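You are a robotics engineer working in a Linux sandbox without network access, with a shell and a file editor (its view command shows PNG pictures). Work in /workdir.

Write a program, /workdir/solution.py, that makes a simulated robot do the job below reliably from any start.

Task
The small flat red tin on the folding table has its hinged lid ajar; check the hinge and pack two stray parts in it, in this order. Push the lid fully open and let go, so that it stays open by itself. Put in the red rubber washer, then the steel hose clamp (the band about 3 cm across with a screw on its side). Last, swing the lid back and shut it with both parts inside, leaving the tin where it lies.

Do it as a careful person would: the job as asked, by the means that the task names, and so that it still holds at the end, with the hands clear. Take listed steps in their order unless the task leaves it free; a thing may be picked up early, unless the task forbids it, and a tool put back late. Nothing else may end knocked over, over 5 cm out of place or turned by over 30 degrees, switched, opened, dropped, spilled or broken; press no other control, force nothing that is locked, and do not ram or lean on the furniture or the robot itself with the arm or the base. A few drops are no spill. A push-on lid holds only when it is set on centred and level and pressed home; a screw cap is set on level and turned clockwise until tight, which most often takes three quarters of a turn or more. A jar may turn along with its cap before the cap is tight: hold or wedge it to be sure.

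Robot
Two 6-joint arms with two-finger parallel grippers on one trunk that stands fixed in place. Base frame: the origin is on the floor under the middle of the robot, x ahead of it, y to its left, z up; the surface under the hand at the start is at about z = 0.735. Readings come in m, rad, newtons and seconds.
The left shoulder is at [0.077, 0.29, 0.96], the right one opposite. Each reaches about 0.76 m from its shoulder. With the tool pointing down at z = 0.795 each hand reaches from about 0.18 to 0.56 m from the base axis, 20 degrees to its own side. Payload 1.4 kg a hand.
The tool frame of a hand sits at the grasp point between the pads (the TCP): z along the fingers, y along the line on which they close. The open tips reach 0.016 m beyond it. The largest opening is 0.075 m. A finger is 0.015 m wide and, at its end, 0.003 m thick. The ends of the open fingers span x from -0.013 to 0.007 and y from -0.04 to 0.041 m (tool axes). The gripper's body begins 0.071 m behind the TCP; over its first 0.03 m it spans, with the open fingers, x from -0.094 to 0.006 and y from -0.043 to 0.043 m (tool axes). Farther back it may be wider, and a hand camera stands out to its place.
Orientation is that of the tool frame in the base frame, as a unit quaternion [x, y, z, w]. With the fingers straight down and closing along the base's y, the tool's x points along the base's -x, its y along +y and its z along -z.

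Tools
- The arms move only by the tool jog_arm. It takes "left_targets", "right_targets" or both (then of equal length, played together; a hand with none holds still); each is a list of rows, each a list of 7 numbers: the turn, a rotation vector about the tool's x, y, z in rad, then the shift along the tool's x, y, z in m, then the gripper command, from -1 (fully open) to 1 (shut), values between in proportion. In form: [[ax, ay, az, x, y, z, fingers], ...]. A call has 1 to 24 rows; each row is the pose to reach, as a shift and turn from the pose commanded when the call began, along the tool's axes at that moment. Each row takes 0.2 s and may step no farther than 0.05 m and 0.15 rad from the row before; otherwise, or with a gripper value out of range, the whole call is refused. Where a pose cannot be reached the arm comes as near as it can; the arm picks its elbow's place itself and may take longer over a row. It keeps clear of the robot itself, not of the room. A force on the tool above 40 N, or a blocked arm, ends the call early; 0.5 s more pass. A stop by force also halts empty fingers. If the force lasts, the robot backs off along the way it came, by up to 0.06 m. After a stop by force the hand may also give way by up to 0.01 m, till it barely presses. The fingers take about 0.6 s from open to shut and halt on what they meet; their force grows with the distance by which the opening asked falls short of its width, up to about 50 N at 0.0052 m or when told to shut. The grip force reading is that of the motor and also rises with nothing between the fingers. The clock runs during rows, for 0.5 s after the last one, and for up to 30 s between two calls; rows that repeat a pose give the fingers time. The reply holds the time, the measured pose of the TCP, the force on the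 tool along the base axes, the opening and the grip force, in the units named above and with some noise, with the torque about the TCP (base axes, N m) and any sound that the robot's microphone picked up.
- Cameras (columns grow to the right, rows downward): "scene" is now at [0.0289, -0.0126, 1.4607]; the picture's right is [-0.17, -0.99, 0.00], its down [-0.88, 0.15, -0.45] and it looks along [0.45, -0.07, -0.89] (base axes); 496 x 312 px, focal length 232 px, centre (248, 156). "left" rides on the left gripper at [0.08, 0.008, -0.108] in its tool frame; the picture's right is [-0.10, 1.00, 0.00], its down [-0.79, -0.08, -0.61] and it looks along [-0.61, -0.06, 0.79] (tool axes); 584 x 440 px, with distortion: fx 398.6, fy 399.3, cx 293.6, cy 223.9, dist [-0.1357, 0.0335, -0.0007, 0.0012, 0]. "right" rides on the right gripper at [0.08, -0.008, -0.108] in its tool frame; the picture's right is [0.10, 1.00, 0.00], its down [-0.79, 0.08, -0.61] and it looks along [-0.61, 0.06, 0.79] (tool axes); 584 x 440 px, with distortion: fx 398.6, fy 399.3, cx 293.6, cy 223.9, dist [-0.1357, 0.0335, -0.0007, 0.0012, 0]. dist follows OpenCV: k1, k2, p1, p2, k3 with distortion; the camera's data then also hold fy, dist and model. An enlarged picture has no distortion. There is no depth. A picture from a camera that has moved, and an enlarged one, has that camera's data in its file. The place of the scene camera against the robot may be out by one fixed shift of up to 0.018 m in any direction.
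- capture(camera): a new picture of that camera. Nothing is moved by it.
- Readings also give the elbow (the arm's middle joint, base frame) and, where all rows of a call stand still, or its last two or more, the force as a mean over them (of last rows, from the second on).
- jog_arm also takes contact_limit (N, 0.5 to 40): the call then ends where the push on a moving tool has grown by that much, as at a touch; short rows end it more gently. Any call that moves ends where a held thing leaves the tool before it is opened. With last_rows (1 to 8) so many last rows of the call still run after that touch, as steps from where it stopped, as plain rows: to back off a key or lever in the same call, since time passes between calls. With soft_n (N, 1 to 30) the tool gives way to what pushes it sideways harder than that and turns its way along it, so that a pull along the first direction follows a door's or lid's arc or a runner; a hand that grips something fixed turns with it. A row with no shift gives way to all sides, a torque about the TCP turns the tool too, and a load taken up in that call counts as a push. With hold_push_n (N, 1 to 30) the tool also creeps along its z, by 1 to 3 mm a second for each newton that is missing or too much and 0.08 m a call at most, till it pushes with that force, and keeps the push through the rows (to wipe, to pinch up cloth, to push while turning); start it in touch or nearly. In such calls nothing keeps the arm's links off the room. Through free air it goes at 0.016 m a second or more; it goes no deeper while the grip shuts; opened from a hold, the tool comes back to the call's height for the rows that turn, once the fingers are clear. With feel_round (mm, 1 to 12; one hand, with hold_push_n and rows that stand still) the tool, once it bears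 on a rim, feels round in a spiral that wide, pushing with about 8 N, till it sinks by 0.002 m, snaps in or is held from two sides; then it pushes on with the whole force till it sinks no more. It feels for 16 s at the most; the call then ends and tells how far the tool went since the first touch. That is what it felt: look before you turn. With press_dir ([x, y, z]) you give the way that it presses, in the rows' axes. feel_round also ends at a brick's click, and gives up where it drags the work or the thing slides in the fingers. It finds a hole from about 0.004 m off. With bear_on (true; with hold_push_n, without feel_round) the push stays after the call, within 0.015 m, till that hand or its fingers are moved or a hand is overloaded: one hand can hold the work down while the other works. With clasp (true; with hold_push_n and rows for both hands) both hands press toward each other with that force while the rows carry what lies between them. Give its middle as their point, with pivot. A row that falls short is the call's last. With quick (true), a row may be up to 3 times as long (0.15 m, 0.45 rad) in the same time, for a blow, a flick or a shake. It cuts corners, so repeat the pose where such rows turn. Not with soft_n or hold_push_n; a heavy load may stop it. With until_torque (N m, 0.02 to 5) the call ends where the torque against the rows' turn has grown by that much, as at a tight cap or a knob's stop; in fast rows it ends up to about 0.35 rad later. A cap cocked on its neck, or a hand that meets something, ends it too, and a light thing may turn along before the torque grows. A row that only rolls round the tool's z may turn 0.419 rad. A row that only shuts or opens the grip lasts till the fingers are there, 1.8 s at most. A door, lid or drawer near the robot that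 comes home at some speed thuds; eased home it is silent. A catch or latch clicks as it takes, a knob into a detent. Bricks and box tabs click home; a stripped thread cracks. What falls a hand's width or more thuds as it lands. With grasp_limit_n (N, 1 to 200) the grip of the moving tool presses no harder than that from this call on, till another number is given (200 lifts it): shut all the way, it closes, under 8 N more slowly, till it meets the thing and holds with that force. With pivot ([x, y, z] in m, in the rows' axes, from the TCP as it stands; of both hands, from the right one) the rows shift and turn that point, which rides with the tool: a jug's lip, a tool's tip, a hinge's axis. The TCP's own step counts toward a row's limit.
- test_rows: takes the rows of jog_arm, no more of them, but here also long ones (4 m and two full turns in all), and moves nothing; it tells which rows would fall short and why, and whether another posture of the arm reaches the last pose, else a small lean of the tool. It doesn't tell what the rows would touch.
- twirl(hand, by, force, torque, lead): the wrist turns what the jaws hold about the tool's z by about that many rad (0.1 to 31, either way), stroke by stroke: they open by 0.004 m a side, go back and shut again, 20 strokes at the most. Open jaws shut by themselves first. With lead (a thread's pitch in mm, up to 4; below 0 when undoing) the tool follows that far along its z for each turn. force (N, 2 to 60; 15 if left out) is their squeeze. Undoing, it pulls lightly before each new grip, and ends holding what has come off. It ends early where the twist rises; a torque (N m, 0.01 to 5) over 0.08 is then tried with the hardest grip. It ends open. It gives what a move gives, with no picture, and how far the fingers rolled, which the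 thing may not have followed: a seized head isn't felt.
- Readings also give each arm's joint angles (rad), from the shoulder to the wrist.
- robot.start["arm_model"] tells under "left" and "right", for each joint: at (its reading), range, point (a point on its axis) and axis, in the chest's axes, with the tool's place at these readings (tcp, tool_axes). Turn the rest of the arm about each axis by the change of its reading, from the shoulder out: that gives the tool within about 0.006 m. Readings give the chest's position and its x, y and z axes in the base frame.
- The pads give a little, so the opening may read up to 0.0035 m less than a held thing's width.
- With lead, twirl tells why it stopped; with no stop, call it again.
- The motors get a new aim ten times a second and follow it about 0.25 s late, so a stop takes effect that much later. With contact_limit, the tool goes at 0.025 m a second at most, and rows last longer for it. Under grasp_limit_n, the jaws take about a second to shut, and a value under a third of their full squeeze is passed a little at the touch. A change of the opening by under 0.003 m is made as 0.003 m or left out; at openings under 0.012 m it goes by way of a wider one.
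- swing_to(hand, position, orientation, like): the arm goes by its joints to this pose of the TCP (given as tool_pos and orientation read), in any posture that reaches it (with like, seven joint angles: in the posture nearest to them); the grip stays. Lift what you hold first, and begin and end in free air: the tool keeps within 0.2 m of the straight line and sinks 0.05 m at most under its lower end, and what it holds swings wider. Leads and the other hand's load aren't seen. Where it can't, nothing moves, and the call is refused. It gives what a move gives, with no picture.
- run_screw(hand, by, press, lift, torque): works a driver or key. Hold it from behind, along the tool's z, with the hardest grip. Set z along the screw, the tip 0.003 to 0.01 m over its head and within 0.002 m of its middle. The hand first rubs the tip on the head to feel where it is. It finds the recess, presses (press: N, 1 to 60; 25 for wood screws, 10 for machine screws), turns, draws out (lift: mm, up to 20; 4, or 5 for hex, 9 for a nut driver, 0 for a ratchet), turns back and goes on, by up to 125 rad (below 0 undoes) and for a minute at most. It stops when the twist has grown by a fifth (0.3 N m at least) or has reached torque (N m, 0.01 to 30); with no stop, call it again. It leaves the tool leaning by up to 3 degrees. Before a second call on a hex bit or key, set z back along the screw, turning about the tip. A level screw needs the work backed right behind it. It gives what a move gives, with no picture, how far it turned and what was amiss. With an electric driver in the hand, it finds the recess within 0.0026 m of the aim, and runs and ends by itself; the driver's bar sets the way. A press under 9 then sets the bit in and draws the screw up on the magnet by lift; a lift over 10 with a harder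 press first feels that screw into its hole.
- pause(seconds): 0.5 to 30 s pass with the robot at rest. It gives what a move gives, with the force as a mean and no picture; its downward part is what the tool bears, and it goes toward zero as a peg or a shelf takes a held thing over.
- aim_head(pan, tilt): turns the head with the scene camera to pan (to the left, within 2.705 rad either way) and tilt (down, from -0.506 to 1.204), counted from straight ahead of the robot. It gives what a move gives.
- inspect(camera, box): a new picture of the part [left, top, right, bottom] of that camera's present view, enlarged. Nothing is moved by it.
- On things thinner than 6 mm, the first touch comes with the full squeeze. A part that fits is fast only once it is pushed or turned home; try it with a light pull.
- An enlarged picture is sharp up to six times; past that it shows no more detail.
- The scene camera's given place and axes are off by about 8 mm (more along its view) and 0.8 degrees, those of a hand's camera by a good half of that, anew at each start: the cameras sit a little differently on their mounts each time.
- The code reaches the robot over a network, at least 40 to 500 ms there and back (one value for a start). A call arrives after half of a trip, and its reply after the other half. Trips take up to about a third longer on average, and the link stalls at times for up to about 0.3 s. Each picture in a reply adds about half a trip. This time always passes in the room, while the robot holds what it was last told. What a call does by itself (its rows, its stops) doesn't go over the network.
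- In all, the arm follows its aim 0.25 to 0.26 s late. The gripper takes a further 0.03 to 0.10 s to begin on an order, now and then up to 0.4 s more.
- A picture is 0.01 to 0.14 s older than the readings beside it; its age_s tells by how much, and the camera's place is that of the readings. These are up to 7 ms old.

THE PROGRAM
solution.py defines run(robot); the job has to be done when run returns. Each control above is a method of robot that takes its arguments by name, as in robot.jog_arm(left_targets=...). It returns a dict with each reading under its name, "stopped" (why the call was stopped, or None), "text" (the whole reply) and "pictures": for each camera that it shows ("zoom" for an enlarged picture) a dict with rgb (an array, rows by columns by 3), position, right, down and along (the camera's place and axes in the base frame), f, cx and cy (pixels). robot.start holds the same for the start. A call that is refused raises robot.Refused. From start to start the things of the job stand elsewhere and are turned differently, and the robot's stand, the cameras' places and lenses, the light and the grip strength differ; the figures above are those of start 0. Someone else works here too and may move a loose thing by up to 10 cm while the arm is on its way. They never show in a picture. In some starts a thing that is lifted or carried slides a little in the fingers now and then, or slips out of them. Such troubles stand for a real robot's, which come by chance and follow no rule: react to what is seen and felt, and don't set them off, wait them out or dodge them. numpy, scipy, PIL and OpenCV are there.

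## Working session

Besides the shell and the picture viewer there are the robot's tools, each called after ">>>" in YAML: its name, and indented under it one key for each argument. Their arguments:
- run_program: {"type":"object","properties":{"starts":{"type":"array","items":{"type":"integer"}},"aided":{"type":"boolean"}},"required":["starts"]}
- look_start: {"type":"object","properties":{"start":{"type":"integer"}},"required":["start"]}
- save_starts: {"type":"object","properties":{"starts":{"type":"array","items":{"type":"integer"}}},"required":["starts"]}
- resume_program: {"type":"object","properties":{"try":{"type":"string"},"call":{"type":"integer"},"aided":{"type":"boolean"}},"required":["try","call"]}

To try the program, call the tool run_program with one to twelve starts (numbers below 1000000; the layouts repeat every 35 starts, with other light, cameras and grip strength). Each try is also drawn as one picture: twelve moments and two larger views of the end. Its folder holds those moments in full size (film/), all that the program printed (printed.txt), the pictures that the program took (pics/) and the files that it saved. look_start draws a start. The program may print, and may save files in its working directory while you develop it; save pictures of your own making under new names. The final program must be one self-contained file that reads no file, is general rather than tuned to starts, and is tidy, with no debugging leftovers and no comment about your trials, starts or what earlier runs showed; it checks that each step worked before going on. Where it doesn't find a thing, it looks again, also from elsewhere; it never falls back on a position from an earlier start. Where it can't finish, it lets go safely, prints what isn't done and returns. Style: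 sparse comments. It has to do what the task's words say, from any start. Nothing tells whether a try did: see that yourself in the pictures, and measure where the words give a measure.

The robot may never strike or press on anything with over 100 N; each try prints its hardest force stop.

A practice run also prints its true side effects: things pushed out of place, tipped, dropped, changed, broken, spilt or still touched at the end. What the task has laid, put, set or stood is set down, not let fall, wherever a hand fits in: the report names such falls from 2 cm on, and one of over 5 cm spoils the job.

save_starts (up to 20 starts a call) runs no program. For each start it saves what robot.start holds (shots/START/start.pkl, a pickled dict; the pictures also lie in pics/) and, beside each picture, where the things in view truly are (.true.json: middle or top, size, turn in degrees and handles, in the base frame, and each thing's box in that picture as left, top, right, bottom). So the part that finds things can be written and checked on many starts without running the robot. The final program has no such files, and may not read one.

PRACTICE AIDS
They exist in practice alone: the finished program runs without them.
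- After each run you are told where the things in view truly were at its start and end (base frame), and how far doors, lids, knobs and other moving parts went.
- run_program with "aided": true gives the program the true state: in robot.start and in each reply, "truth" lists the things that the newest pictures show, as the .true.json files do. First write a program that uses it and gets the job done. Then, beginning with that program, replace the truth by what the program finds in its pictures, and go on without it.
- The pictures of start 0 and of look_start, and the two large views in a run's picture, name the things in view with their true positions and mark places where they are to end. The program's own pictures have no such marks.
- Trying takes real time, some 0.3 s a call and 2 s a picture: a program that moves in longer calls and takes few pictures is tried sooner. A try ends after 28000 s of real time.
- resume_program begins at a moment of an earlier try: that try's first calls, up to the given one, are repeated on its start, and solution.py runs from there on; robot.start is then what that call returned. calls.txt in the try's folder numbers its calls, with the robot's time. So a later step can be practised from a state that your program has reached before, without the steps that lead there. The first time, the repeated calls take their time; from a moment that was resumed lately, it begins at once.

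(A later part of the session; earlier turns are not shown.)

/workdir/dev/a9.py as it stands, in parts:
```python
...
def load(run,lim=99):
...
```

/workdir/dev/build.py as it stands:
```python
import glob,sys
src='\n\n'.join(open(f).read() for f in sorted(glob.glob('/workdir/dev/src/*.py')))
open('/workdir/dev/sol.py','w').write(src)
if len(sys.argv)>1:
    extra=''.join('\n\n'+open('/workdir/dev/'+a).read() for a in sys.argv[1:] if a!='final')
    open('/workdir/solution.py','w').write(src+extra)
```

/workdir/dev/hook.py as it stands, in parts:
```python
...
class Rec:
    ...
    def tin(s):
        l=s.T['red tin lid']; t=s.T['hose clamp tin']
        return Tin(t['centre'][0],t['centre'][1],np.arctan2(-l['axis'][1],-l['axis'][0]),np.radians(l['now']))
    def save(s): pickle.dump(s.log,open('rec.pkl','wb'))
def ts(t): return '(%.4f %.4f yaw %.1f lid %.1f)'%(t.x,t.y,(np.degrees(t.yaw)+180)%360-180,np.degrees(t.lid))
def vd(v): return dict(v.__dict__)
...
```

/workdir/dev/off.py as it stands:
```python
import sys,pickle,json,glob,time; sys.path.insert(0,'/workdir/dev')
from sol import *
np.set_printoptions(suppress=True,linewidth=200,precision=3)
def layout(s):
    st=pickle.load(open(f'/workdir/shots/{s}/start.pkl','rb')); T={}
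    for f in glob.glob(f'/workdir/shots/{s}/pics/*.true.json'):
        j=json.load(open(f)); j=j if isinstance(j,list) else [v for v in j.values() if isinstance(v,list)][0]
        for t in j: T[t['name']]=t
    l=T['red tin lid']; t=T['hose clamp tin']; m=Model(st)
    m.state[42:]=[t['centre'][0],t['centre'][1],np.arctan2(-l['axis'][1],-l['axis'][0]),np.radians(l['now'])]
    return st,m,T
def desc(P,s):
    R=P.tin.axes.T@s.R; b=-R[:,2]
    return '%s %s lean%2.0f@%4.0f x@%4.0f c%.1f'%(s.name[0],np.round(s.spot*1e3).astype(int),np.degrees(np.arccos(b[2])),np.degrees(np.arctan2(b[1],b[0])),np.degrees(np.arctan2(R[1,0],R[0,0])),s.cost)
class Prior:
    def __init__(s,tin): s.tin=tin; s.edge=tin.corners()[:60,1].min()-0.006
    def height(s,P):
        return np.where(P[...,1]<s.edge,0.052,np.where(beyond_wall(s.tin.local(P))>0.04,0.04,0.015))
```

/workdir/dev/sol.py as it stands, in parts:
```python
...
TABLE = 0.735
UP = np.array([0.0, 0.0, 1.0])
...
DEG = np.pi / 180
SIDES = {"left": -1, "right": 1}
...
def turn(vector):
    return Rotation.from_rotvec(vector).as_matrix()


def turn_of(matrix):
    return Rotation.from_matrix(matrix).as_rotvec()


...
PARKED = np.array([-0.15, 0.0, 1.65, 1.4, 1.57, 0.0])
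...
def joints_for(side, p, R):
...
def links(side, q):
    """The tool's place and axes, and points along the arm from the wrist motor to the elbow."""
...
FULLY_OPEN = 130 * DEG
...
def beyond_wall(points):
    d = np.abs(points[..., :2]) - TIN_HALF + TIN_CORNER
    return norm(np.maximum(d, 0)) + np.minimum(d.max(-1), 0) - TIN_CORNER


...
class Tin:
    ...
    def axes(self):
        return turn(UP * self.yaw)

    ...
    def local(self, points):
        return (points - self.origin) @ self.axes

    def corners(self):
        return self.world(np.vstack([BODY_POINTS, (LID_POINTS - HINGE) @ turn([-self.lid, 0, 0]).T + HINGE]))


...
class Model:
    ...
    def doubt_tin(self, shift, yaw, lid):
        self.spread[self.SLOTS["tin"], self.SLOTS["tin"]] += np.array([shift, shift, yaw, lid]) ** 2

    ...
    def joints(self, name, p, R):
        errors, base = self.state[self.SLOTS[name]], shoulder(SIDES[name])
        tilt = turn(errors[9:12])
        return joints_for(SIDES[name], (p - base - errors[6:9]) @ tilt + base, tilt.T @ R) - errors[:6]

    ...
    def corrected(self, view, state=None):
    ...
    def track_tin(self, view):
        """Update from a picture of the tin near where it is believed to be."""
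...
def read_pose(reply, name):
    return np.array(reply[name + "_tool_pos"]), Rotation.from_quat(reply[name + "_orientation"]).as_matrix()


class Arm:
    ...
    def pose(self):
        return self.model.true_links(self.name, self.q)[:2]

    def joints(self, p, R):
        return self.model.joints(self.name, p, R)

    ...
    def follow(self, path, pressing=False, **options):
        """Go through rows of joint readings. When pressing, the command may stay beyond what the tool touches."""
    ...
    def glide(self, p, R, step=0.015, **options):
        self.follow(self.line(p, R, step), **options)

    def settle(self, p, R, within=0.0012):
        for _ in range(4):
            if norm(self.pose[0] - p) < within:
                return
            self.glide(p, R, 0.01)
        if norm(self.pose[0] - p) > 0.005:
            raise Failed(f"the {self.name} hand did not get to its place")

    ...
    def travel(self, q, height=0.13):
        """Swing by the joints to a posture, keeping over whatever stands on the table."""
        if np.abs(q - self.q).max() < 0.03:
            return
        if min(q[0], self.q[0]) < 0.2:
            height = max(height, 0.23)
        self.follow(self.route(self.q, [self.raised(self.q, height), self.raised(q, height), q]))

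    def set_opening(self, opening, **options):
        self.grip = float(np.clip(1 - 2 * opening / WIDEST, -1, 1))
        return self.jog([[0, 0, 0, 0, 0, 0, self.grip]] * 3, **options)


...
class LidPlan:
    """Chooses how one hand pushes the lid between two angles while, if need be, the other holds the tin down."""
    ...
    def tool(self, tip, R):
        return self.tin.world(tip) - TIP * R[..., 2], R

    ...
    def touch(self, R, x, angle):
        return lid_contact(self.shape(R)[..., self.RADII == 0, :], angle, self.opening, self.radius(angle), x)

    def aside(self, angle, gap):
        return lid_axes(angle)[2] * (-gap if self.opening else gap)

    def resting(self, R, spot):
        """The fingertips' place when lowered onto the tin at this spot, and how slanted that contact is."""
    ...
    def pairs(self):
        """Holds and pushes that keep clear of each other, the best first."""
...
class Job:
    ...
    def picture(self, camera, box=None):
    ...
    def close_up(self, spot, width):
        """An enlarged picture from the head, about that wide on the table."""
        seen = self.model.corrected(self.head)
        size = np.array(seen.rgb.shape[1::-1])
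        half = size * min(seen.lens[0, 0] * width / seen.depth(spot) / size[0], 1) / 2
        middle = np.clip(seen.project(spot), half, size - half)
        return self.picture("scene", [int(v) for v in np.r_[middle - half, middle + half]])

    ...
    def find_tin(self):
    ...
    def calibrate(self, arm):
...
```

View /workdir/dev/v.png

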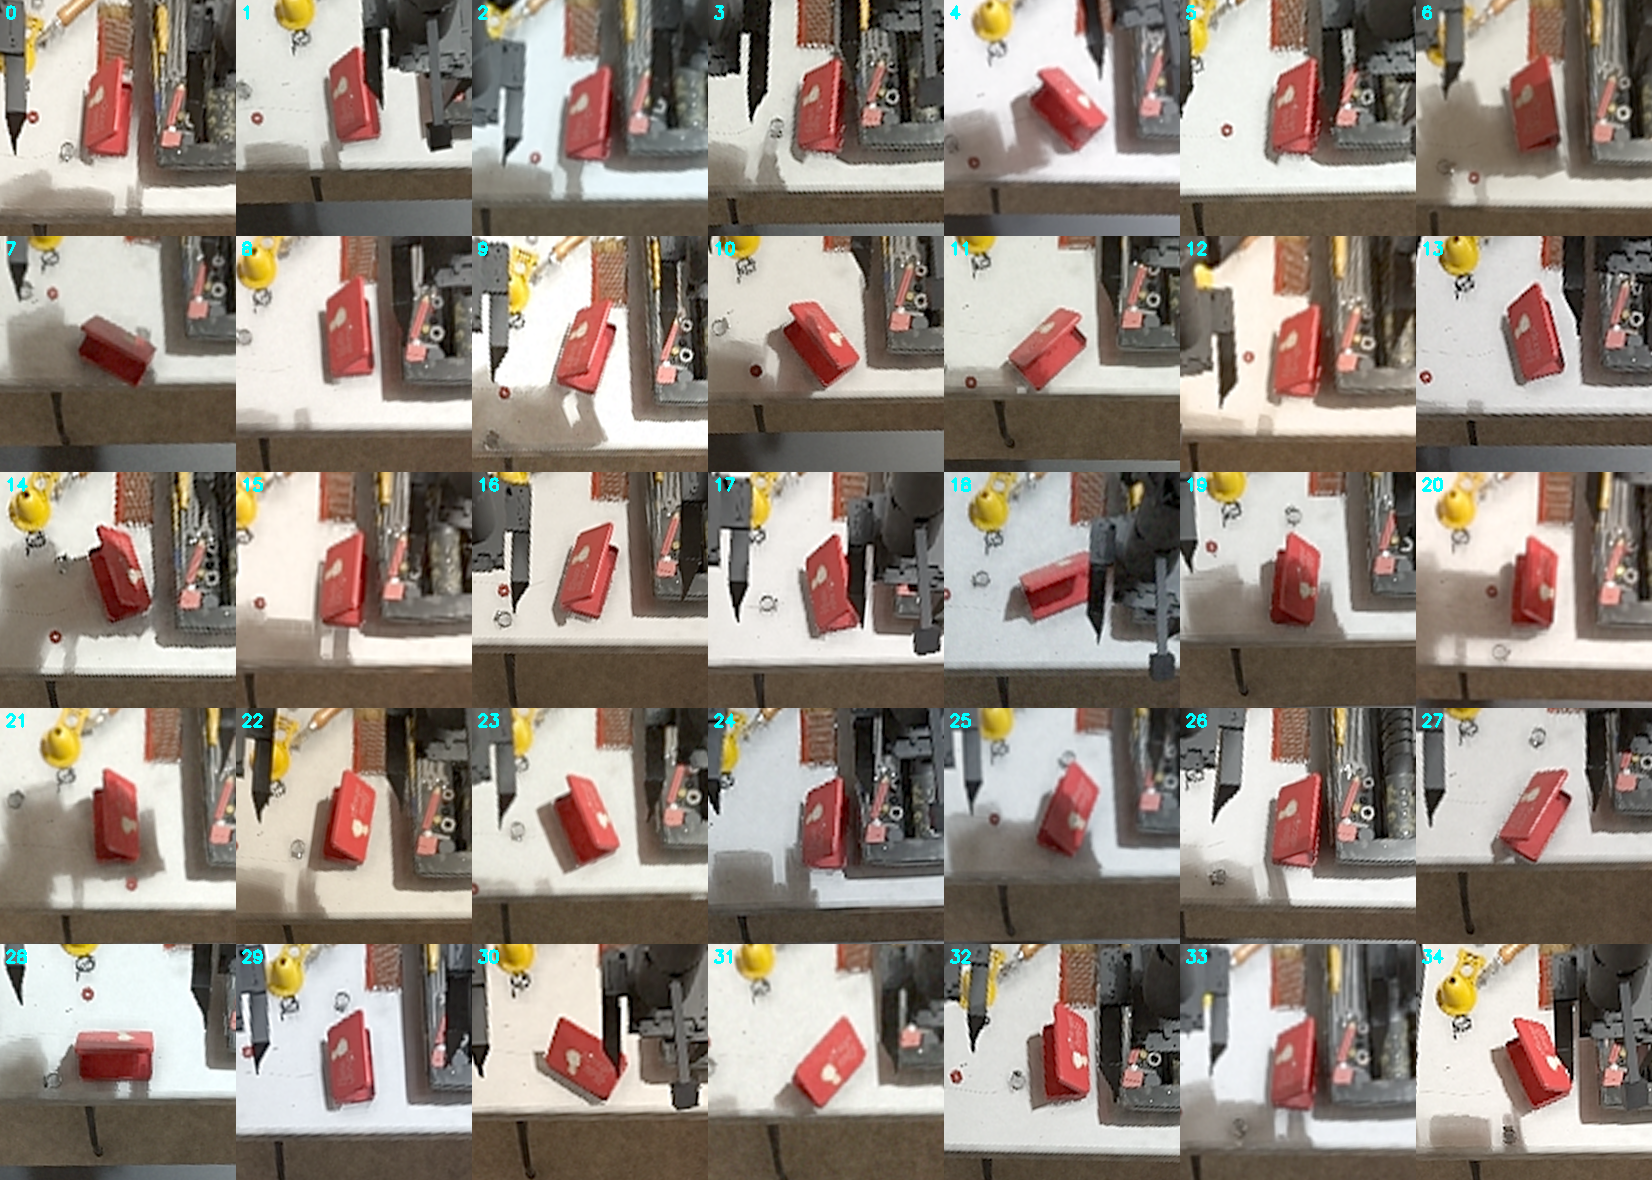

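```bash
cd /workdir/dev; cat > t8.py <<'E'
from off import *
for run in sys.argv[1:]:
  rec=pickle.load(open(f'../runs/{run}/rec.pkl','rb'))
  for h,side in SIDES.items():
    p,R=read_pose(rec[0][2],h); X=[]
    for n,k,o in rec:
        if n=='jog_arm' and h+'_targets' in k:
            r=np.array(k[h+'_targets'][-1]); p,R=p+R@r[3:6],R@turn(r[:3])
            q=joints_for(side,*read_pose(o,h)); qc=joints_for(side,p,R)
            p0,R0,_=links(side,q); p1,R1,_=links(side,q+np.eye(6)*1e-5); J=np.c_[p1-p0,turn_of(R1@R0.T)]/1e-5
            X.append(np.r_[qc-q,J@np.r_[o[h+'_force'],o[h+'_torque']]])
    X=np.array(X)
    if len(X)<5: continue
    fit=np.array([np.polyfit(X[:,j],X[:,6+j],1) for j in range(6)])
    print(run,h,len(X),'kp',np.round(fit[:,0],1),'corr',np.round([np.corrcoef(X[:,j],X[:,6+j])[0,1] for j in range(6)],2))
    print('    lag lo',np.round(np.percentile(X[:,:6],10,axis=0)*1e3,1),'hi',np.round(np.percentile(X[:,:6],90,axis=0)*1e3,1),' tau lo',np.round(np.percentile(X[:,6:],10,axis=0),2),'hi',np.round(np.percentile(X[:,6:],90,axis=0),2))
E
python t8.py 010_start4 012_start3 011_start2
```

```text
010_start4 left 11 kp [ -65.7   -3.9 -110.1   41.4    1.1  -17.1] corr [-0.54 -0.1  -0.67  0.36  0.06 -0.89]
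    lag lo [ -4.6 -12.5 -12.2  -6.6  -6.1  -8.8] hi [ 3.1 16.   5.7  8.9  4.8  4.8]  tau lo [-0.43 -0.38 -0.37 -0.37 -0.16 -0.12] hi [0.18 0.62 2.23 1.17 0.13 0.1 ]
010_start4 right 7 kp [-44.9  36.6 -72.4  13.7   3.3 -22.9] corr [-0.27  0.75 -0.5   0.13  0.16 -0.73]
    lag lo [ -5.2  -6.9 -18.7  -9.2  -6.9  -9.8] hi [ 0.7 16.9  6.2 15.   7.2  3.3]  tau lo [-0.24 -0.33 -1.35 -0.82 -0.13 -0.17] hi [0.79 0.79 2.31 1.62 0.14 0.16]
012_start3 left 14 kp [ -19.2   61.9  -61.5 -135.3  -11.9   -7. ] corr [-0.15  0.75 -0.21 -0.39 -0.39 -0.22]
    lag lo [ -3.8 -13.6  -4.7  -8.9  -4.3  -7.6] hi [ 3.9  8.4 12.   0.2  6.7  7.8]  tau lo [-0.68 -0.71 -2.44 -1.82 -0.22 -0.23] hi [0.27 0.62 2.13 1.95 0.12 0.19]
012_start3 right 9 kp [  1.8   2.3 -74.2  29.8 -11.6 -10.1] corr [ 0.05  0.03 -0.61  0.34 -0.76 -0.65]
    lag lo [ -5.3  -8.5 -10.7  -6.1  -6.1  -5.7] hi [ 3.3  7.8  8.8 11.4  5.   7.4]  tau lo [ 0.11 -0.31 -1.01 -0.73 -0.13 -0.06] hi [0.42 0.63 1.42 0.97 0.05 0.1 ]
011_start2 left 13 kp [  -5.3  -17.9 -139.1   22.9   -8.8   -6.4] corr [-0.06 -0.17 -0.72  0.13 -0.34 -0.26]
    lag lo [ -5.  -11.6  -7.6  -8.1 -11.9  -6.4] hi [6.2 8.7 8.6 7.2 4.3 8.6]  tau lo [-0.48 -1.15 -1.54 -1.2  -0.12 -0.18] hi [0.65 1.56 1.39 0.81 0.18 0.07]
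```

```bash
cd /workdir; cat >> dev/hook.py <<'E'
class Prior:
    def __init__(s,tin): s.tin=tin; s.edge=tin.corners()[:60,1].min()-0.006
    def height(s,P):
        return np.where(P[...,1]<s.edge,0.046,np.where(beyond_wall(s.tin.local(P))>0.04,0.04,0.015))
def desc(P,s):
    R=P.tin.axes.T@s.R; b=-R[:,2]
    return '%s %s lean%2.0f@%4.0f x@%4.0f c%.1f'%(s.name[0],np.round(s.spot*1e3).astype(int),np.degrees(np.arccos(b[2])),np.degrees(np.arctan2(b[1],b[0])),np.degrees(np.arctan2(R[1,0],R[0,0])),s.cost)
def st(r,a,tag,target=None):
    t=r.T['hose clamp tin']
    print(tag,ts(r.tin()),'tilt',t['tilt'],'F',r.last[a.name+'_force'],'' if target is None else np.round((a.pose[0]-target)*1e3,1))
E
cat > dev/x_lid.py <<'E'
def swing(J,r,last):
    first=J.model.tin.lid; P=LidPlan(J.model,Prior(J.model.tin),first,last); c,H,U=P.pairs()[0]; print('plan %.1f'%c,desc(P,H),desc(P,U))
    a,b=J.arms[H.name],J.arms[U.name]
    a.set_opening(0); b.set_opening(0)
    p=P.tool(P.resting(H.R,H.spot)[0],H.R)[0]; above=p+0.01*UP
    a.travel(a.joints(above-0.06*H.R[:,2],H.R)); a.glide(above,H.R); a.settle(above,H.R); st(r,a,'above',above)
    for d in (0.0,0.005,0.010):
        a.follow(a.joints((p-d*UP)[None],H.R[None]),pressing=True); st(r,a,'press',p)
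    def at(ang,gap=0): return P.tool(P.touch(U.R,U.spot[0],ang)[0]+P.aside(ang,gap),U.R)[0]
    s=at(first,0.012); b.travel(b.joints(s-0.06*U.R[:,2],U.R)); b.glide(s,U.R); b.settle(s,U.R); st(r,b,'start',s)
    end=last+(4*DEG if P.opening else 0)
    pts=[at(first,0.008),at(first,0.004)]+[at(x) for x in np.linspace(first,end,24)]
    for k in (0,9,18):
        b.follow(b.joints(np.array(pts[k:k+9]),np.array([U.R]*len(pts[k:k+9]))),pressing=k==18); st(r,b,'push',pts[k:k+9][-1])
    J.picture('scene')
    e=at(end,0.018); b.glide(e,U.R,0.006); b.glide(e-0.06*U.R[:,2],U.R); st(r,b,'off'); b.travel(PARKED)
    a.glide(above,H.R,0.005); a.glide(above-0.06*H.R[:,2],H.R); st(r,a,'free'); a.travel(PARKED)
    J.model.doubt_tin(0.005,3*DEG,60*DEG); J.model.track_tin(J.close_up(J.model.tin.origin+0.02*UP,0.3)); print('seen',ts(J.model.tin))
def run(robot):
    r=Rec(robot); J=Job(r); out=[]
    try:
        J.find_tin(); J.model.track_tin(J.close_up(J.model.tin.origin+0.02*UP,0.3))
        for a in J.arms.values(): J.calibrate(a)
        for x,y in product((0.33,0.52),(-0.1,0.17)):
            v=J.close_up(np.array([x,y,TABLE]),0.37); out.append(('tile',vd(J.model.corrected(v)),dict(r.T)))
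        J.close_up(J.model.tin.origin,0.3); print('est',ts(J.model.tin),'true',ts(r.tin()))
        swing(J,r,FULLY_OPEN); swing(J,r,60*DEG)
    except Exception: traceback.print_exc()
    pickle.dump((out,J.model.state),open('views.pkl','wb')); r.save()
E
python dev/build.py hook.py x_lid.py
```

```text
(no output)
```

>>> run_program:
  starts: [5,4]
  aided: true

```text
start 5: the program ran to its end; ended at 161 s after 83 calls; force stops 0; side effects: none; picture: runs/013_start5/film.png
truly, at the start (base frame, m): red tin lid middle [0.426, -0.123, 0.781], turned to 45.0 degrees (shut 0.0, open 130.0); new washer middle [0.408, -0.016, 0.738], turned -22.0 degrees; hose clamp tin middle [0.425, -0.134, 0.744], turned -5.0 degrees; hose clamp middle [0.37, 0.154, 0.739], turned -93.0 degrees; flapper chain middle [0.515, 0.038, 0.738], turned -90.0 degrees; rubber eraser block middle [0.415, -0.216, 0.747], turned -10.0 degrees; rubber stopper middle [0.413, -0.249, 0.746], turned 0.0 degrees; square key middle [0.436, -0.234, 0.742], turned -101.0 degrees; dark nut middle [0.448, -0.233, 0.741], turned 0.0 degrees; steel coupler middle [0.452, -0.252, 0.744], turned 0.0 degrees; toilet flapper middle [0.588, 0.04, 0.754], turned -23.0 degrees; brass slug middle [0.464, -0.235, 0.741], turned 0.0 degrees; flux brush middle [0.477, -0.195, 0.741], turned 3.0 degrees; carpenter pencil middle [0.479, -0.225, 0.741], turned -18.0 degrees; rubber washer middle [0.48, -0.25, 0.74], turned 0.0 degrees; large socket middle [0.499, -0.251, 0.748], turned 0.0 degrees
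truly, at the end (base frame, m): red tin lid middle [0.427, -0.112, 0.786], turned to 58.8 degrees (shut 0.0, open 130.0); new washer middle [0.408, -0.016, 0.738], turned -22.0 degrees; hose clamp tin middle [0.426, -0.131, 0.744], turned -3.0 degrees; left tool box latch middle [0.357, -0.535, 0.924], turned to 84.0 degrees (shut 0.0, open 100.0); green cap middle [0.424, -0.369, 0.744], turned 0.0 degrees; rubber stopper middle [0.413, -0.249, 0.746], turned 0.0 degrees; parts dish middle [0.472, -0.515, 0.83], turned 1.0 degrees; rubber eraser block middle [0.415, -0.216, 0.747], turned -10.0 degrees; pocket screwdriver middle [0.483, -0.357, 0.744], turned -4.0 degrees; steel coupler middle [0.452, -0.252, 0.744], turned 0.0 degrees; square key middle [0.436, -0.234, 0.742], turned -101.0 degrees; dark nut middle [0.448, -0.233, 0.741], turned 0.0 degrees; brass slug middle [0.464, -0.235, 0.741], turned 0.0 degrees; steel ferrule middle [0.495, -0.346, 0.742], turned 0.0 degrees; steel spacer middle [0.497, -0.375, 0.741], turned 0.0 degrees; rubber washer middle [0.48, -0.25, 0.74], turned 0.0 degrees
truly, parts that move: red tin lid turns from 0 (shut) to 130 (open) degrees: 45 at the start, 44.8 to 130 on the way, 58.8 at the end; left tool box latch turns from 0 (shut) to 100 (open) degrees: 84 at the start, 84 to 84 on the way, 84 at the end; large roller wheel turns from 0 (shut) to 360 (open) degrees: 0.7 at the start, 0.7 to 0.7 on the way, 0.7 at the end
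est (0.4318 -0.1333 yaw -5.0 lid 44.9) true (0.4250 -0.1340 yaw -5.1 lid 45.0)
plan 4.0 l [-58 -24] lean36@ 155 x@  65 c2.2 r [-22] lean36@ -55 x@-170 c0.9
above (0.4250 -0.1340 yaw -5.1 lid 45.0) tilt 0 F [-3.2, 4.9, 1.9] [0.2 0.7 0.2]
press (0.4250 -0.1340 yaw -5.1 lid 45.0) tilt 0 F [1.3, -1.2, 2.2] [ 0.7 -2.   2.3]
press (0.4250 -0.1340 yaw -5.1 lid 45.0) tilt 0 F [-2.0, 2.9, 3.3] [ 1.8 -3.7 -0.2]
press (0.4250 -0.1350 yaw -5.1 lid 45.0) tilt 0 F [-3.9, 8.5, 4.6] [ 2.4 -4.3 -1.7]
start (0.4250 -0.1350 yaw -5.1 lid 44.8) tilt 0 F [-0.2, -0.8, 1.4] [0.6 0.2 0.1]
push (0.4250 -0.1350 yaw -5.1 lid 61.9) tilt 0 F [0.6, -1.6, -2.9] [ 0.1 -1.4 -3.4]
push (0.4250 -0.1350 yaw -5.1 lid 102.6) tilt 0 F [-4.9, -2.0, 0.9] [ 0.4 -1.1  2.7]
push (0.4260 -0.1320 yaw -3.4 lid 130.0) tilt 1 F [-5.6, -4.1, 2.8] [-0.7 -0.7  5.3]
off (0.4260 -0.1320 yaw -2.9 lid 130.0) tilt 0 F [-6.3, -0.5, -0.5] 
free (0.4260 -0.1320 yaw -2.9 lid 130.0) tilt 0 F [2.8, -6.0, -2.1] 
seen (0.4311 -0.1309 yaw -3.0 lid 130.2)
plan 1.7 r [ 58 -14] lean24@ -87 x@-177 c1.1 l [22] lean48@  93 x@-177 c0.2
above (0.4260 -0.1320 yaw -2.9 lid 130.0) tilt 0 F [2.9, 0.5, -1.9] [-2.3 -0.1 -2.5]
press (0.4260 -0.1320 yaw -2.9 lid 130.0) tilt 0 F [-2.2, -0.2, 2.8] [ 1.  -0.2  0.4]
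press (0.4260 -0.1320 yaw -2.9 lid 130.0) tilt 0 F [-3.2, -1.3, 4.6] [0.3 1.3 0. ]
press (0.4260 -0.1320 yaw -2.9 lid 130.0) tilt 0 F [-6.3, -0.8, 6.9] [ 0.6 -0.2 -0.5]
start (0.4260 -0.1320 yaw -2.9 lid 130.0) tilt 0 F [5.0, -1.4, -0.2] [-0.  -0.2 -0.1]
push (0.4260 -0.1310 yaw -2.9 lid 118.2) tilt 0 F [-1.9, 1.3, -1.1] [-1.7  2.7 -5.8]
push (0.4260 -0.1310 yaw -2.9 lid 83.8) tilt 0 F [-8.0, 4.1, 0.6] [-0.8 -0.8 -2.1]
push (0.4260 -0.1310 yaw -2.9 lid 58.9) tilt 0 F [-6.3, 4.2, 1.7] [ 0.5 -0.5 -0.4]
off (0.4260 -0.1310 yaw -2.9 lid 58.9) tilt 0 F [8.1, -4.1, -2.0] 
free (0.4260 -0.1310 yaw -2.9 lid 58.8) tilt 0 F [-0.9, 0.8, -2.2] 
seen (0.4316 -0.1301 yaw -2.3 lid 58.8)

start 4: the program ran to its end; ended at 174 s after 83 calls; force stops 0; side effects: none; picture: runs/013_start4/film.png
truly, at the start (base frame, m): red tin lid middle [0.371, -0.038, 0.781], turned to 44.7 degrees (shut 0.0, open 130.0); new washer middle [0.279, 0.127, 0.738], turned 88.0 degrees; hose clamp tin middle [0.363, -0.03, 0.744], turned -136.0 degrees; hose clamp middle [0.31, 0.165, 0.739], turned -169.0 degrees; rubber eraser block middle [0.365, -0.166, 0.747], turned -10.0 degrees; rubber stopper middle [0.363, -0.199, 0.746], turned 0.0 degrees; square key middle [0.386, -0.184, 0.742], turned -101.0 degrees; dark nut middle [0.398, -0.183, 0.741], turned 0.0 degrees; flux brush middle [0.427, -0.145, 0.741], turned 3.0 degrees; brass slug middle [0.414, -0.185, 0.741], turned 0.0 degrees; steel coupler middle [0.402, -0.202, 0.744], turned 0.0 degrees; carpenter pencil middle [0.429, -0.175, 0.741], turned -18.0 degrees; rubber washer middle [0.43, -0.2, 0.74], turned 0.0 degrees; large socket middle [0.449, -0.201, 0.748], turned 0.0 degrees; flapper chain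 middle [0.465, 0.088, 0.738], turned -90.0 degrees; yellow pencil middle [0.512, -0.141, 0.744], turned -177.0 degrees
truly, at the end (base frame, m): red tin lid middle [0.381, -0.044, 0.784], turned to 52.2 degrees (shut 0.0, open 130.0); hose clamp tin middle [0.37, -0.033, 0.744], turned -134.0 degrees; left tool box latch middle [0.307, -0.485, 0.924], turned to 84.0 degrees (shut 0.0, open 100.0); screw packet middle [0.419, -0.454, 0.825], turned 4.0 degrees; parts dish middle [0.422, -0.465, 0.83], turned 1.0 degrees; cotter pin middle [0.439, -0.48, 0.822], turned 13.0 degrees; green cap middle [0.374, -0.319, 0.744], turned 0.0 degrees; bagged brass nuts middle [0.428, -0.522, 0.825], turned 1.0 degrees; pocket screwdriver middle [0.433, -0.307, 0.744], turned -4.0 degrees; rubber stopper middle [0.363, -0.199, 0.746], turned 0.0 degrees; steel spacer middle [0.447, -0.325, 0.741], turned 0.0 degrees; steel ferrule middle [0.445, -0.296, 0.742], turned 0.0 degrees; rivet sachet middle [0.537, -0.475, 0.845], turned -98.0 degrees; steel coupler middle [0.402, -0.202, 0.744], turned 0.0 degrees; putty tub lid middle [0.538, -0.471, 0.841], turned 0.0 degrees; rubber eraser block middle [0.365, -0.166, 0.747], turned -10.0 degrees
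truly, parts that move: red tin lid turns from 0 (shut) to 130 (open) degrees: 44.7 at the start, 44.4 to 130 on the way, 52.2 at the end; large roller wheel turns from 0 (shut) to 360 (open) degrees: 0.7 at the start, 0.7 to 0.7 on the way, 0.7 at the end; left tool box latch turns from 0 (shut) to 100 (open) degrees: 84 at the start, 84 to 84 on the way, 84 at the end
est (0.3662 -0.0371 yaw -136.1 lid 44.7) true (0.3630 -0.0300 yaw -135.4 lid 44.7)
plan 2.4 l [-58 -24] lean36@-134 x@ -56 c1.3 r [-22] lean48@ -14 x@  76 c0.5
above (0.3630 -0.0300 yaw -135.4 lid 44.7) tilt 0 F [0.0, 0.2, -0.5] [ 2.5 -0.6  0.9]
press (0.3630 -0.0300 yaw -135.4 lid 44.7) tilt 0 F [3.7, 0.0, 0.8] [ 1.7 -2.3  1.2]
press (0.3630 -0.0300 yaw -135.4 lid 44.7) tilt 0 F [-5.2, 0.9, 3.8] [ 0.8 -3.8 -0.5]
press (0.3630 -0.0300 yaw -135.4 lid 44.7) tilt 0 F [-5.5, 1.4, 4.9] [ 0.9 -6.6 -1.7]
start (0.3650 -0.0270 yaw -136.2 lid 44.4) tilt 0 F [1.4, 3.9, -1.2] [ 1.  -0.4  0.3]
push (0.3650 -0.0270 yaw -136.2 lid 63.5) tilt 0 F [1.5, 2.6, -3.6] [ 0.3 -0.3  1.2]
push (0.3650 -0.0280 yaw -136.2 lid 101.1) tilt 0 F [-0.6, 0.1, 2.0] [-0.5  0.  -0.3]
push (0.3650 -0.0280 yaw -136.2 lid 130.0) tilt 0 F [-2.3, 1.4, 4.6] [0.6 6.7 2.8]
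off (0.3650 -0.0280 yaw -136.2 lid 130.0) tilt 0 F [3.8, 1.5, -2.3] 
free (0.3650 -0.0270 yaw -136.2 lid 130.0) tilt 0 F [3.4, -1.7, -2.3] 
seen (0.3669 -0.0352 yaw -136.5 lid 131.0)
plan 0.8 l [ 0 -9] lean36@ -73 x@   4 c0.1 r [-22] lean48@  47 x@ -43 c0.5
above (0.3650 -0.0270 yaw -136.2 lid 130.0) tilt 0 F [0.3, 0.3, 0.6] [ 0.2 -0.7  0. ]
press (0.3660 -0.0280 yaw -136.2 lid 130.0) tilt 0 F [-3.0, 2.4, 3.6] [ 4.1 -2.1  3.8]
press (0.3690 -0.0300 yaw -135.0 lid 130.0) tilt 0 F [-0.6, 0.6, 3.9] [ 6.1 -5.7  2.8]
press (0.3710 -0.0330 yaw -134.6 lid 130.0) tilt 0 F [-3.3, 4.3, 6.9] [ 8.5 -7.4  2.2]
start (0.3710 -0.0330 yaw -134.6 lid 130.0) tilt 0 F [1.0, -1.2, 2.0] [-0.5 -0.4 -0.7]
push (0.3710 -0.0330 yaw -134.6 lid 109.1) tilt 0 F [4.3, -1.0, -1.3] [ 0.9 -0.4 -2.6]
push (0.3710 -0.0330 yaw -134.6 lid 77.3) tilt 0 F [5.5, 0.0, -1.6] [-0.3 -0.5 -0.7]
push (0.3710 -0.0330 yaw -134.6 lid 52.7) tilt 0 F [3.6, -0.8, -0.5] [-0.   0.4  0.5]
off (0.3710 -0.0330 yaw -134.6 lid 52.3) tilt 0 F [-0.6, 0.2, -3.2] 
free (0.3700 -0.0330 yaw -134.6 lid 52.2) tilt 0 F [3.2, -2.1, -3.3] 
seen (0.3714 -0.0392 yaw -135.0 lid 52.2)
```

```bash
cd /workdir; ls; ls dev dev/src; wc -l dev/src/*; cat dev/src/01_geometry.py
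```

```text
dev
pics
runs
shots
solution.py
start0
dev:
a1.py
a10.py
a11.py
a12.py
a13.py
a14.py
a15.py
a2.py
a3.py
a4.py
a5.py
a6.py
a7.py
a8.py
a9.py
base.py
build.py
coll.pkl
grid.py
hook.py
kin.py
lib0.py
m0.png
m1.png
m2.png
mont.py
mont2.py
obs.pkl
off.py
sol.py
src
t1.py
t2.py
t3.py
t4.py
t5.py
t6.py
t7.py
t8.py
tab.py
tinfit.py
v.png
x_lid.py
x_shape.py
x_survey.py

dev/src:
01_geometry.py
02_model.py
03_arm.py
04_plan.py
05_job.py
  204 dev/src/01_geometry.py
  277 dev/src/02_model.py
   98 dev/src/03_arm.py
  135 dev/src/04_plan.py
   74 dev/src/05_job.py
  788 total
"""Open the small red tin, pack the washer and the hose clamp in it, and shut it.

The tin is lighter than its hinge is stiff, so one hand holds it down while the other pushes the lid.
The tin's known outline also serves to calibrate the arms and the cameras.
"""
from dataclasses import dataclass, replace
from itertools import product

import cv2
import numpy as np
from scipy.ndimage import map_coordinates
from scipy.optimize import least_squares
from scipy.spatial.distance import cdist
from scipy.spatial.transform import Rotation

TABLE = 0.735
UP = np.array([0.0, 0.0, 1.0])
DOWN = np.diag([-1.0, 1.0, -1.0])
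DEG = np.pi / 180
SIDES = {"left": -1, "right": 1}


class Failed(Exception):
    pass


def turn(vector):
    return Rotation.from_rotvec(vector).as_matrix()


def turn_of(matrix):
    return Rotation.from_matrix(matrix).as_rotvec()


def dot(a, b):
    return (a * b).sum(-1)


def norm(a):
    return np.linalg.norm(a, axis=-1)


def placed(points, p, R):
    return points @ np.swapaxes(R, -1, -2) + np.asarray(p)[..., None, :]


# ---------------------------------------------------------------- arm and hand geometry

WRIST = np.array([-0.044, 0.0, -0.1663])
UPPER_ARM, FOREARM, CRANK, NECK = 0.264, 0.2523, 0.2402, 0.074
JOINT_LOW = np.array([-1.0, -1.45, 0.50, -1.48, 0.10, -2.0])
JOINT_HIGH = np.array([1.6, 1.95, 2.90, 1.48, 3.04, 2.0])
PARKED = np.array([-0.15, 0.0, 1.65, 1.4, 1.57, 0.0])
TIP, WIDEST = 0.0157, 0.075
# x, y, depth behind the fingertips, radius
HAND_BALLS = np.array(
    [[-0.002, 0, 0.008, 0.009], [-0.002, 0, 0.026, 0.011], [-0.017, 0, 0.028, 0.011], [-0.008, 0, 0.052, 0.021],
     [-0.035, 0, 0.055, 0.021], *[[x, y, 0.088, 0.026] for x in (-0.012, -0.044, -0.076) for y in (-0.021, 0.021)],
     [-0.044, 0, 0.12, 0.034], [-0.044, 0, 0.15, 0.034], [-0.044, 0, 0.182, 0.036], [0.005, 0, 0.162, 0.016],
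     [0.045, 0, 0.15, 0.016], [0.088, 0, 0.134, 0.025]]) * [1, 1, -1, 1] + [0, 0, TIP, 0]
BALL_RADII = np.r_[HAND_BALLS[:, 3], 0.052, 0.052, [0.042] * 4]


def shoulder(side):
    return np.array([0.06, -0.3 * side, 0.96])


def joints_for(side, p, R):
    w = p + R @ WRIST - shoulder(side)
    azimuth = np.arctan2(w[..., 1], w[..., 0])
    out = np.stack([np.cos(azimuth), np.sin(azimuth), 0 * azimuth], -1)
    z = R[..., 2]
    pitch = np.arctan2(dot(z, out), z[..., 2]) % (2 * np.pi)
    sway = np.arcsin(np.clip(dot(z, np.cross(UP, out)), -1, 1))
    a, b = norm(w[..., :2]) - 0.02 - NECK * np.sin(pitch), w[..., 2] - NECK * np.cos(pitch)
    bend = np.arccos(np.clip((a * a + b * b - UPPER_ARM**2 - FOREARM**2) / (2 * UPPER_ARM * FOREARM), -1, 1))
    lift = np.arctan2(a, b) - np.arctan2(FOREARM * np.sin(bend), UPPER_ARM + FOREARM * np.cos(bend))
    unrolled = np.cos(pitch)[..., None] * out - np.sin(pitch)[..., None] * UP
    roll = np.arctan2(-dot(unrolled, R[..., 1]), dot(unrolled, R[..., 0]))
    return np.stack([side * azimuth, lift, bend + CRANK, pitch - lift - bend - CRANK,
                     np.pi / 2 - side * sway, side * roll], -1)


def links(side, q):
    """The tool's place and axes, and points along the arm from the wrist motor to the elbow."""
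    azimuth = side * q[..., 0]
    out = np.stack([np.cos(azimuth), np.sin(azimuth), 0 * azimuth], -1)

    def along(angle):
        return np.sin(angle)[..., None] * out + np.cos(angle)[..., None] * UP

    pitch = q[..., 1] + q[..., 2] + q[..., 3]
    elbow = shoulder(side) + 0.02 * out + UPPER_ARM * along(q[..., 1])
    knuckle = elbow + FOREARM * along(q[..., 1] + q[..., 2] - CRANK)
    wrist = knuckle + NECK * along(pitch)
    sway, roll = side * (np.pi / 2 - q[..., 4, None]), side * q[..., 5, None]
    z = np.cos(sway) * along(pitch) + np.sin(sway) * np.cross(UP, out)
    unrolled = along(pitch + np.pi / 2)
    x = np.cos(roll) * unrolled + np.sin(roll) * np.cross(z, unrolled)
    R = np.stack([x, np.cross(z, x), z], -1)
    chain = [wrist - 0.04 * unrolled] + [knuckle + (elbow - knuckle) * t for t in np.linspace(0, 1, 5)]
    return wrist - R @ WRIST, R, np.stack(chain, -2)


def joint_room(q):
    return np.minimum(q - JOINT_LOW, JOINT_HIGH - q).min(-1)


def finger_thickness(depth):
    return np.interp(depth, [0, 0.028, 0.068], [0.0028, 0.0077, 0.026])


def finger_points(opening, outside=True):
    """Points on the two fingers' outer or inner faces, by turns."""
    points = []
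    for depth in np.r_[np.arange(0, 0.03, 0.003), np.arange(0.03, 0.08, 0.008)]:
        heel = np.interp(depth, [0, 0.052, 0.066], [-0.0042, -0.05, -0.092])
        for x in np.linspace(0.0065, heel, 3 + int(depth / 0.012)):
            y = opening / 2 + outside * finger_thickness(depth)
            points += [[x, -y, TIP - depth], [x, y, TIP - depth]]
    return np.array(points)


def hand_shape(opening):
    """Points on the fingers and their rails, then balls for the motor and the camera, and all their radii."""
    rails = product(np.linspace(-0.094, 0.006, 7), np.linspace(-0.044, 0.044, 5), [TIP - 0.087, TIP - 0.105])
    points = np.vstack([finger_points(opening), list(rails)])
    return np.vstack([points, HAND_BALLS[11:, :3]]), np.r_[np.zeros(len(points)), HAND_BALLS[11:, 3]]


def orientations(leans, yaw_step=15):
    """Tool axes that point down and lean any way by the given angles."""
    tilts = [turn([lean * DEG * np.cos(a), lean * DEG * np.sin(a), 0])
             for lean in leans for a in np.arange(0, 360, 30 if lean else 360) * DEG]
    return np.array([tilt @ turn(UP * yaw) @ DOWN for tilt in tilts for yaw in np.arange(0, 360, yaw_step) * DEG])


# ---------------------------------------------------------------- the tin
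# Its frame: origin under its middle, x along the hinge, y toward the hinge.

TIN_HALF, TIN_HEIGHT, TIN_CORNER = np.array([0.060, 0.036]), 0.018, 0.008
HINGE, LID_LENGTH, LID_INSIDE, LID_OUTSIDE = np.array([0.0, 0.037, 0.019]), 0.074, -0.005, 0.003
FULLY_OPEN = 130 * DEG


def rounded_ring(half, inset, z):
    angle = (np.arange(4)[:, None] * np.pi / 2 + np.linspace(0, np.pi / 2, 5)).ravel()
    corner = np.repeat([[1, 1], [-1, 1], [-1, -1], [1, -1]], 5, 0) * (half - TIN_CORNER)
    return np.c_[corner + (TIN_CORNER - inset) * np.c_[np.cos(angle), np.sin(angle)], np.full(20, z)]


BODY_POINTS = np.vstack([rounded_ring(TIN_HALF, i, z) for i, z in [(0.0018, 0), (0, 0.0018), (0, TIN_HEIGHT)]])
LID_POINTS = np.vstack([rounded_ring(TIN_HALF + 0.0008, i, z)
                        for i, z in [(0, 0.0142), (0, 0.0197), (0.0007, 0.0213), (0.0023, 0.022)]])


def lid_axes(angle):
    """Rows: along the hinge, from the hinge to the free edge, out of the lid's top."""
    c, s = np.cos(angle), np.sin(angle)
    return np.array([[1, 0, 0], [0, -c, s], [0, s, c]])


def beyond_wall(points):
    d = np.abs(points[..., :2]) - TIN_HALF + TIN_CORNER
    return norm(np.maximum(d, 0)) + np.minimum(d.max(-1), 0) - TIN_CORNER


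def wall_distance(points):
    return np.hypot(beyond_wall(points), np.maximum(points[..., 2] - TIN_HEIGHT, 0))


def lid_distance(points, first, last):
    """Distance to the space that the lid sweeps between two angles."""
    x, y, z = np.moveaxis(points - HINGE, -1, 0)
    radius, angle = np.hypot(y, z), (np.arctan2(z, -y) + np.pi / 2) % (2 * np.pi) - np.pi / 2
    off = angle - np.clip(angle, min(first, last), max(first, last))
    r, n = radius * np.cos(off), radius * np.sin(off)
    return norm(np.maximum(np.stack([np.abs(x) - TIN_HALF[0] - 0.001, np.maximum(r - LID_LENGTH, -r),
                                     np.maximum(n - LID_OUTSIDE, LID_INSIDE - n)], -1), 0))


@dataclass
class Tin:
    x: float
    y: float
    yaw: float
    lid: float

    @property
    def origin(self):
        return np.array([self.x, self.y, TABLE])

    @property
    def axes(self):
        return turn(UP * self.yaw)

    def world(self, points):
        return points @ self.axes.T + self.origin

    def local(self, points):
        return (points - self.origin) @ self.axes

    def corners(self):
        return self.world(np.vstack([BODY_POINTS, (LID_POINTS - HINGE) @ turn([-self.lid, 0, 0]).T + HINGE]))
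```

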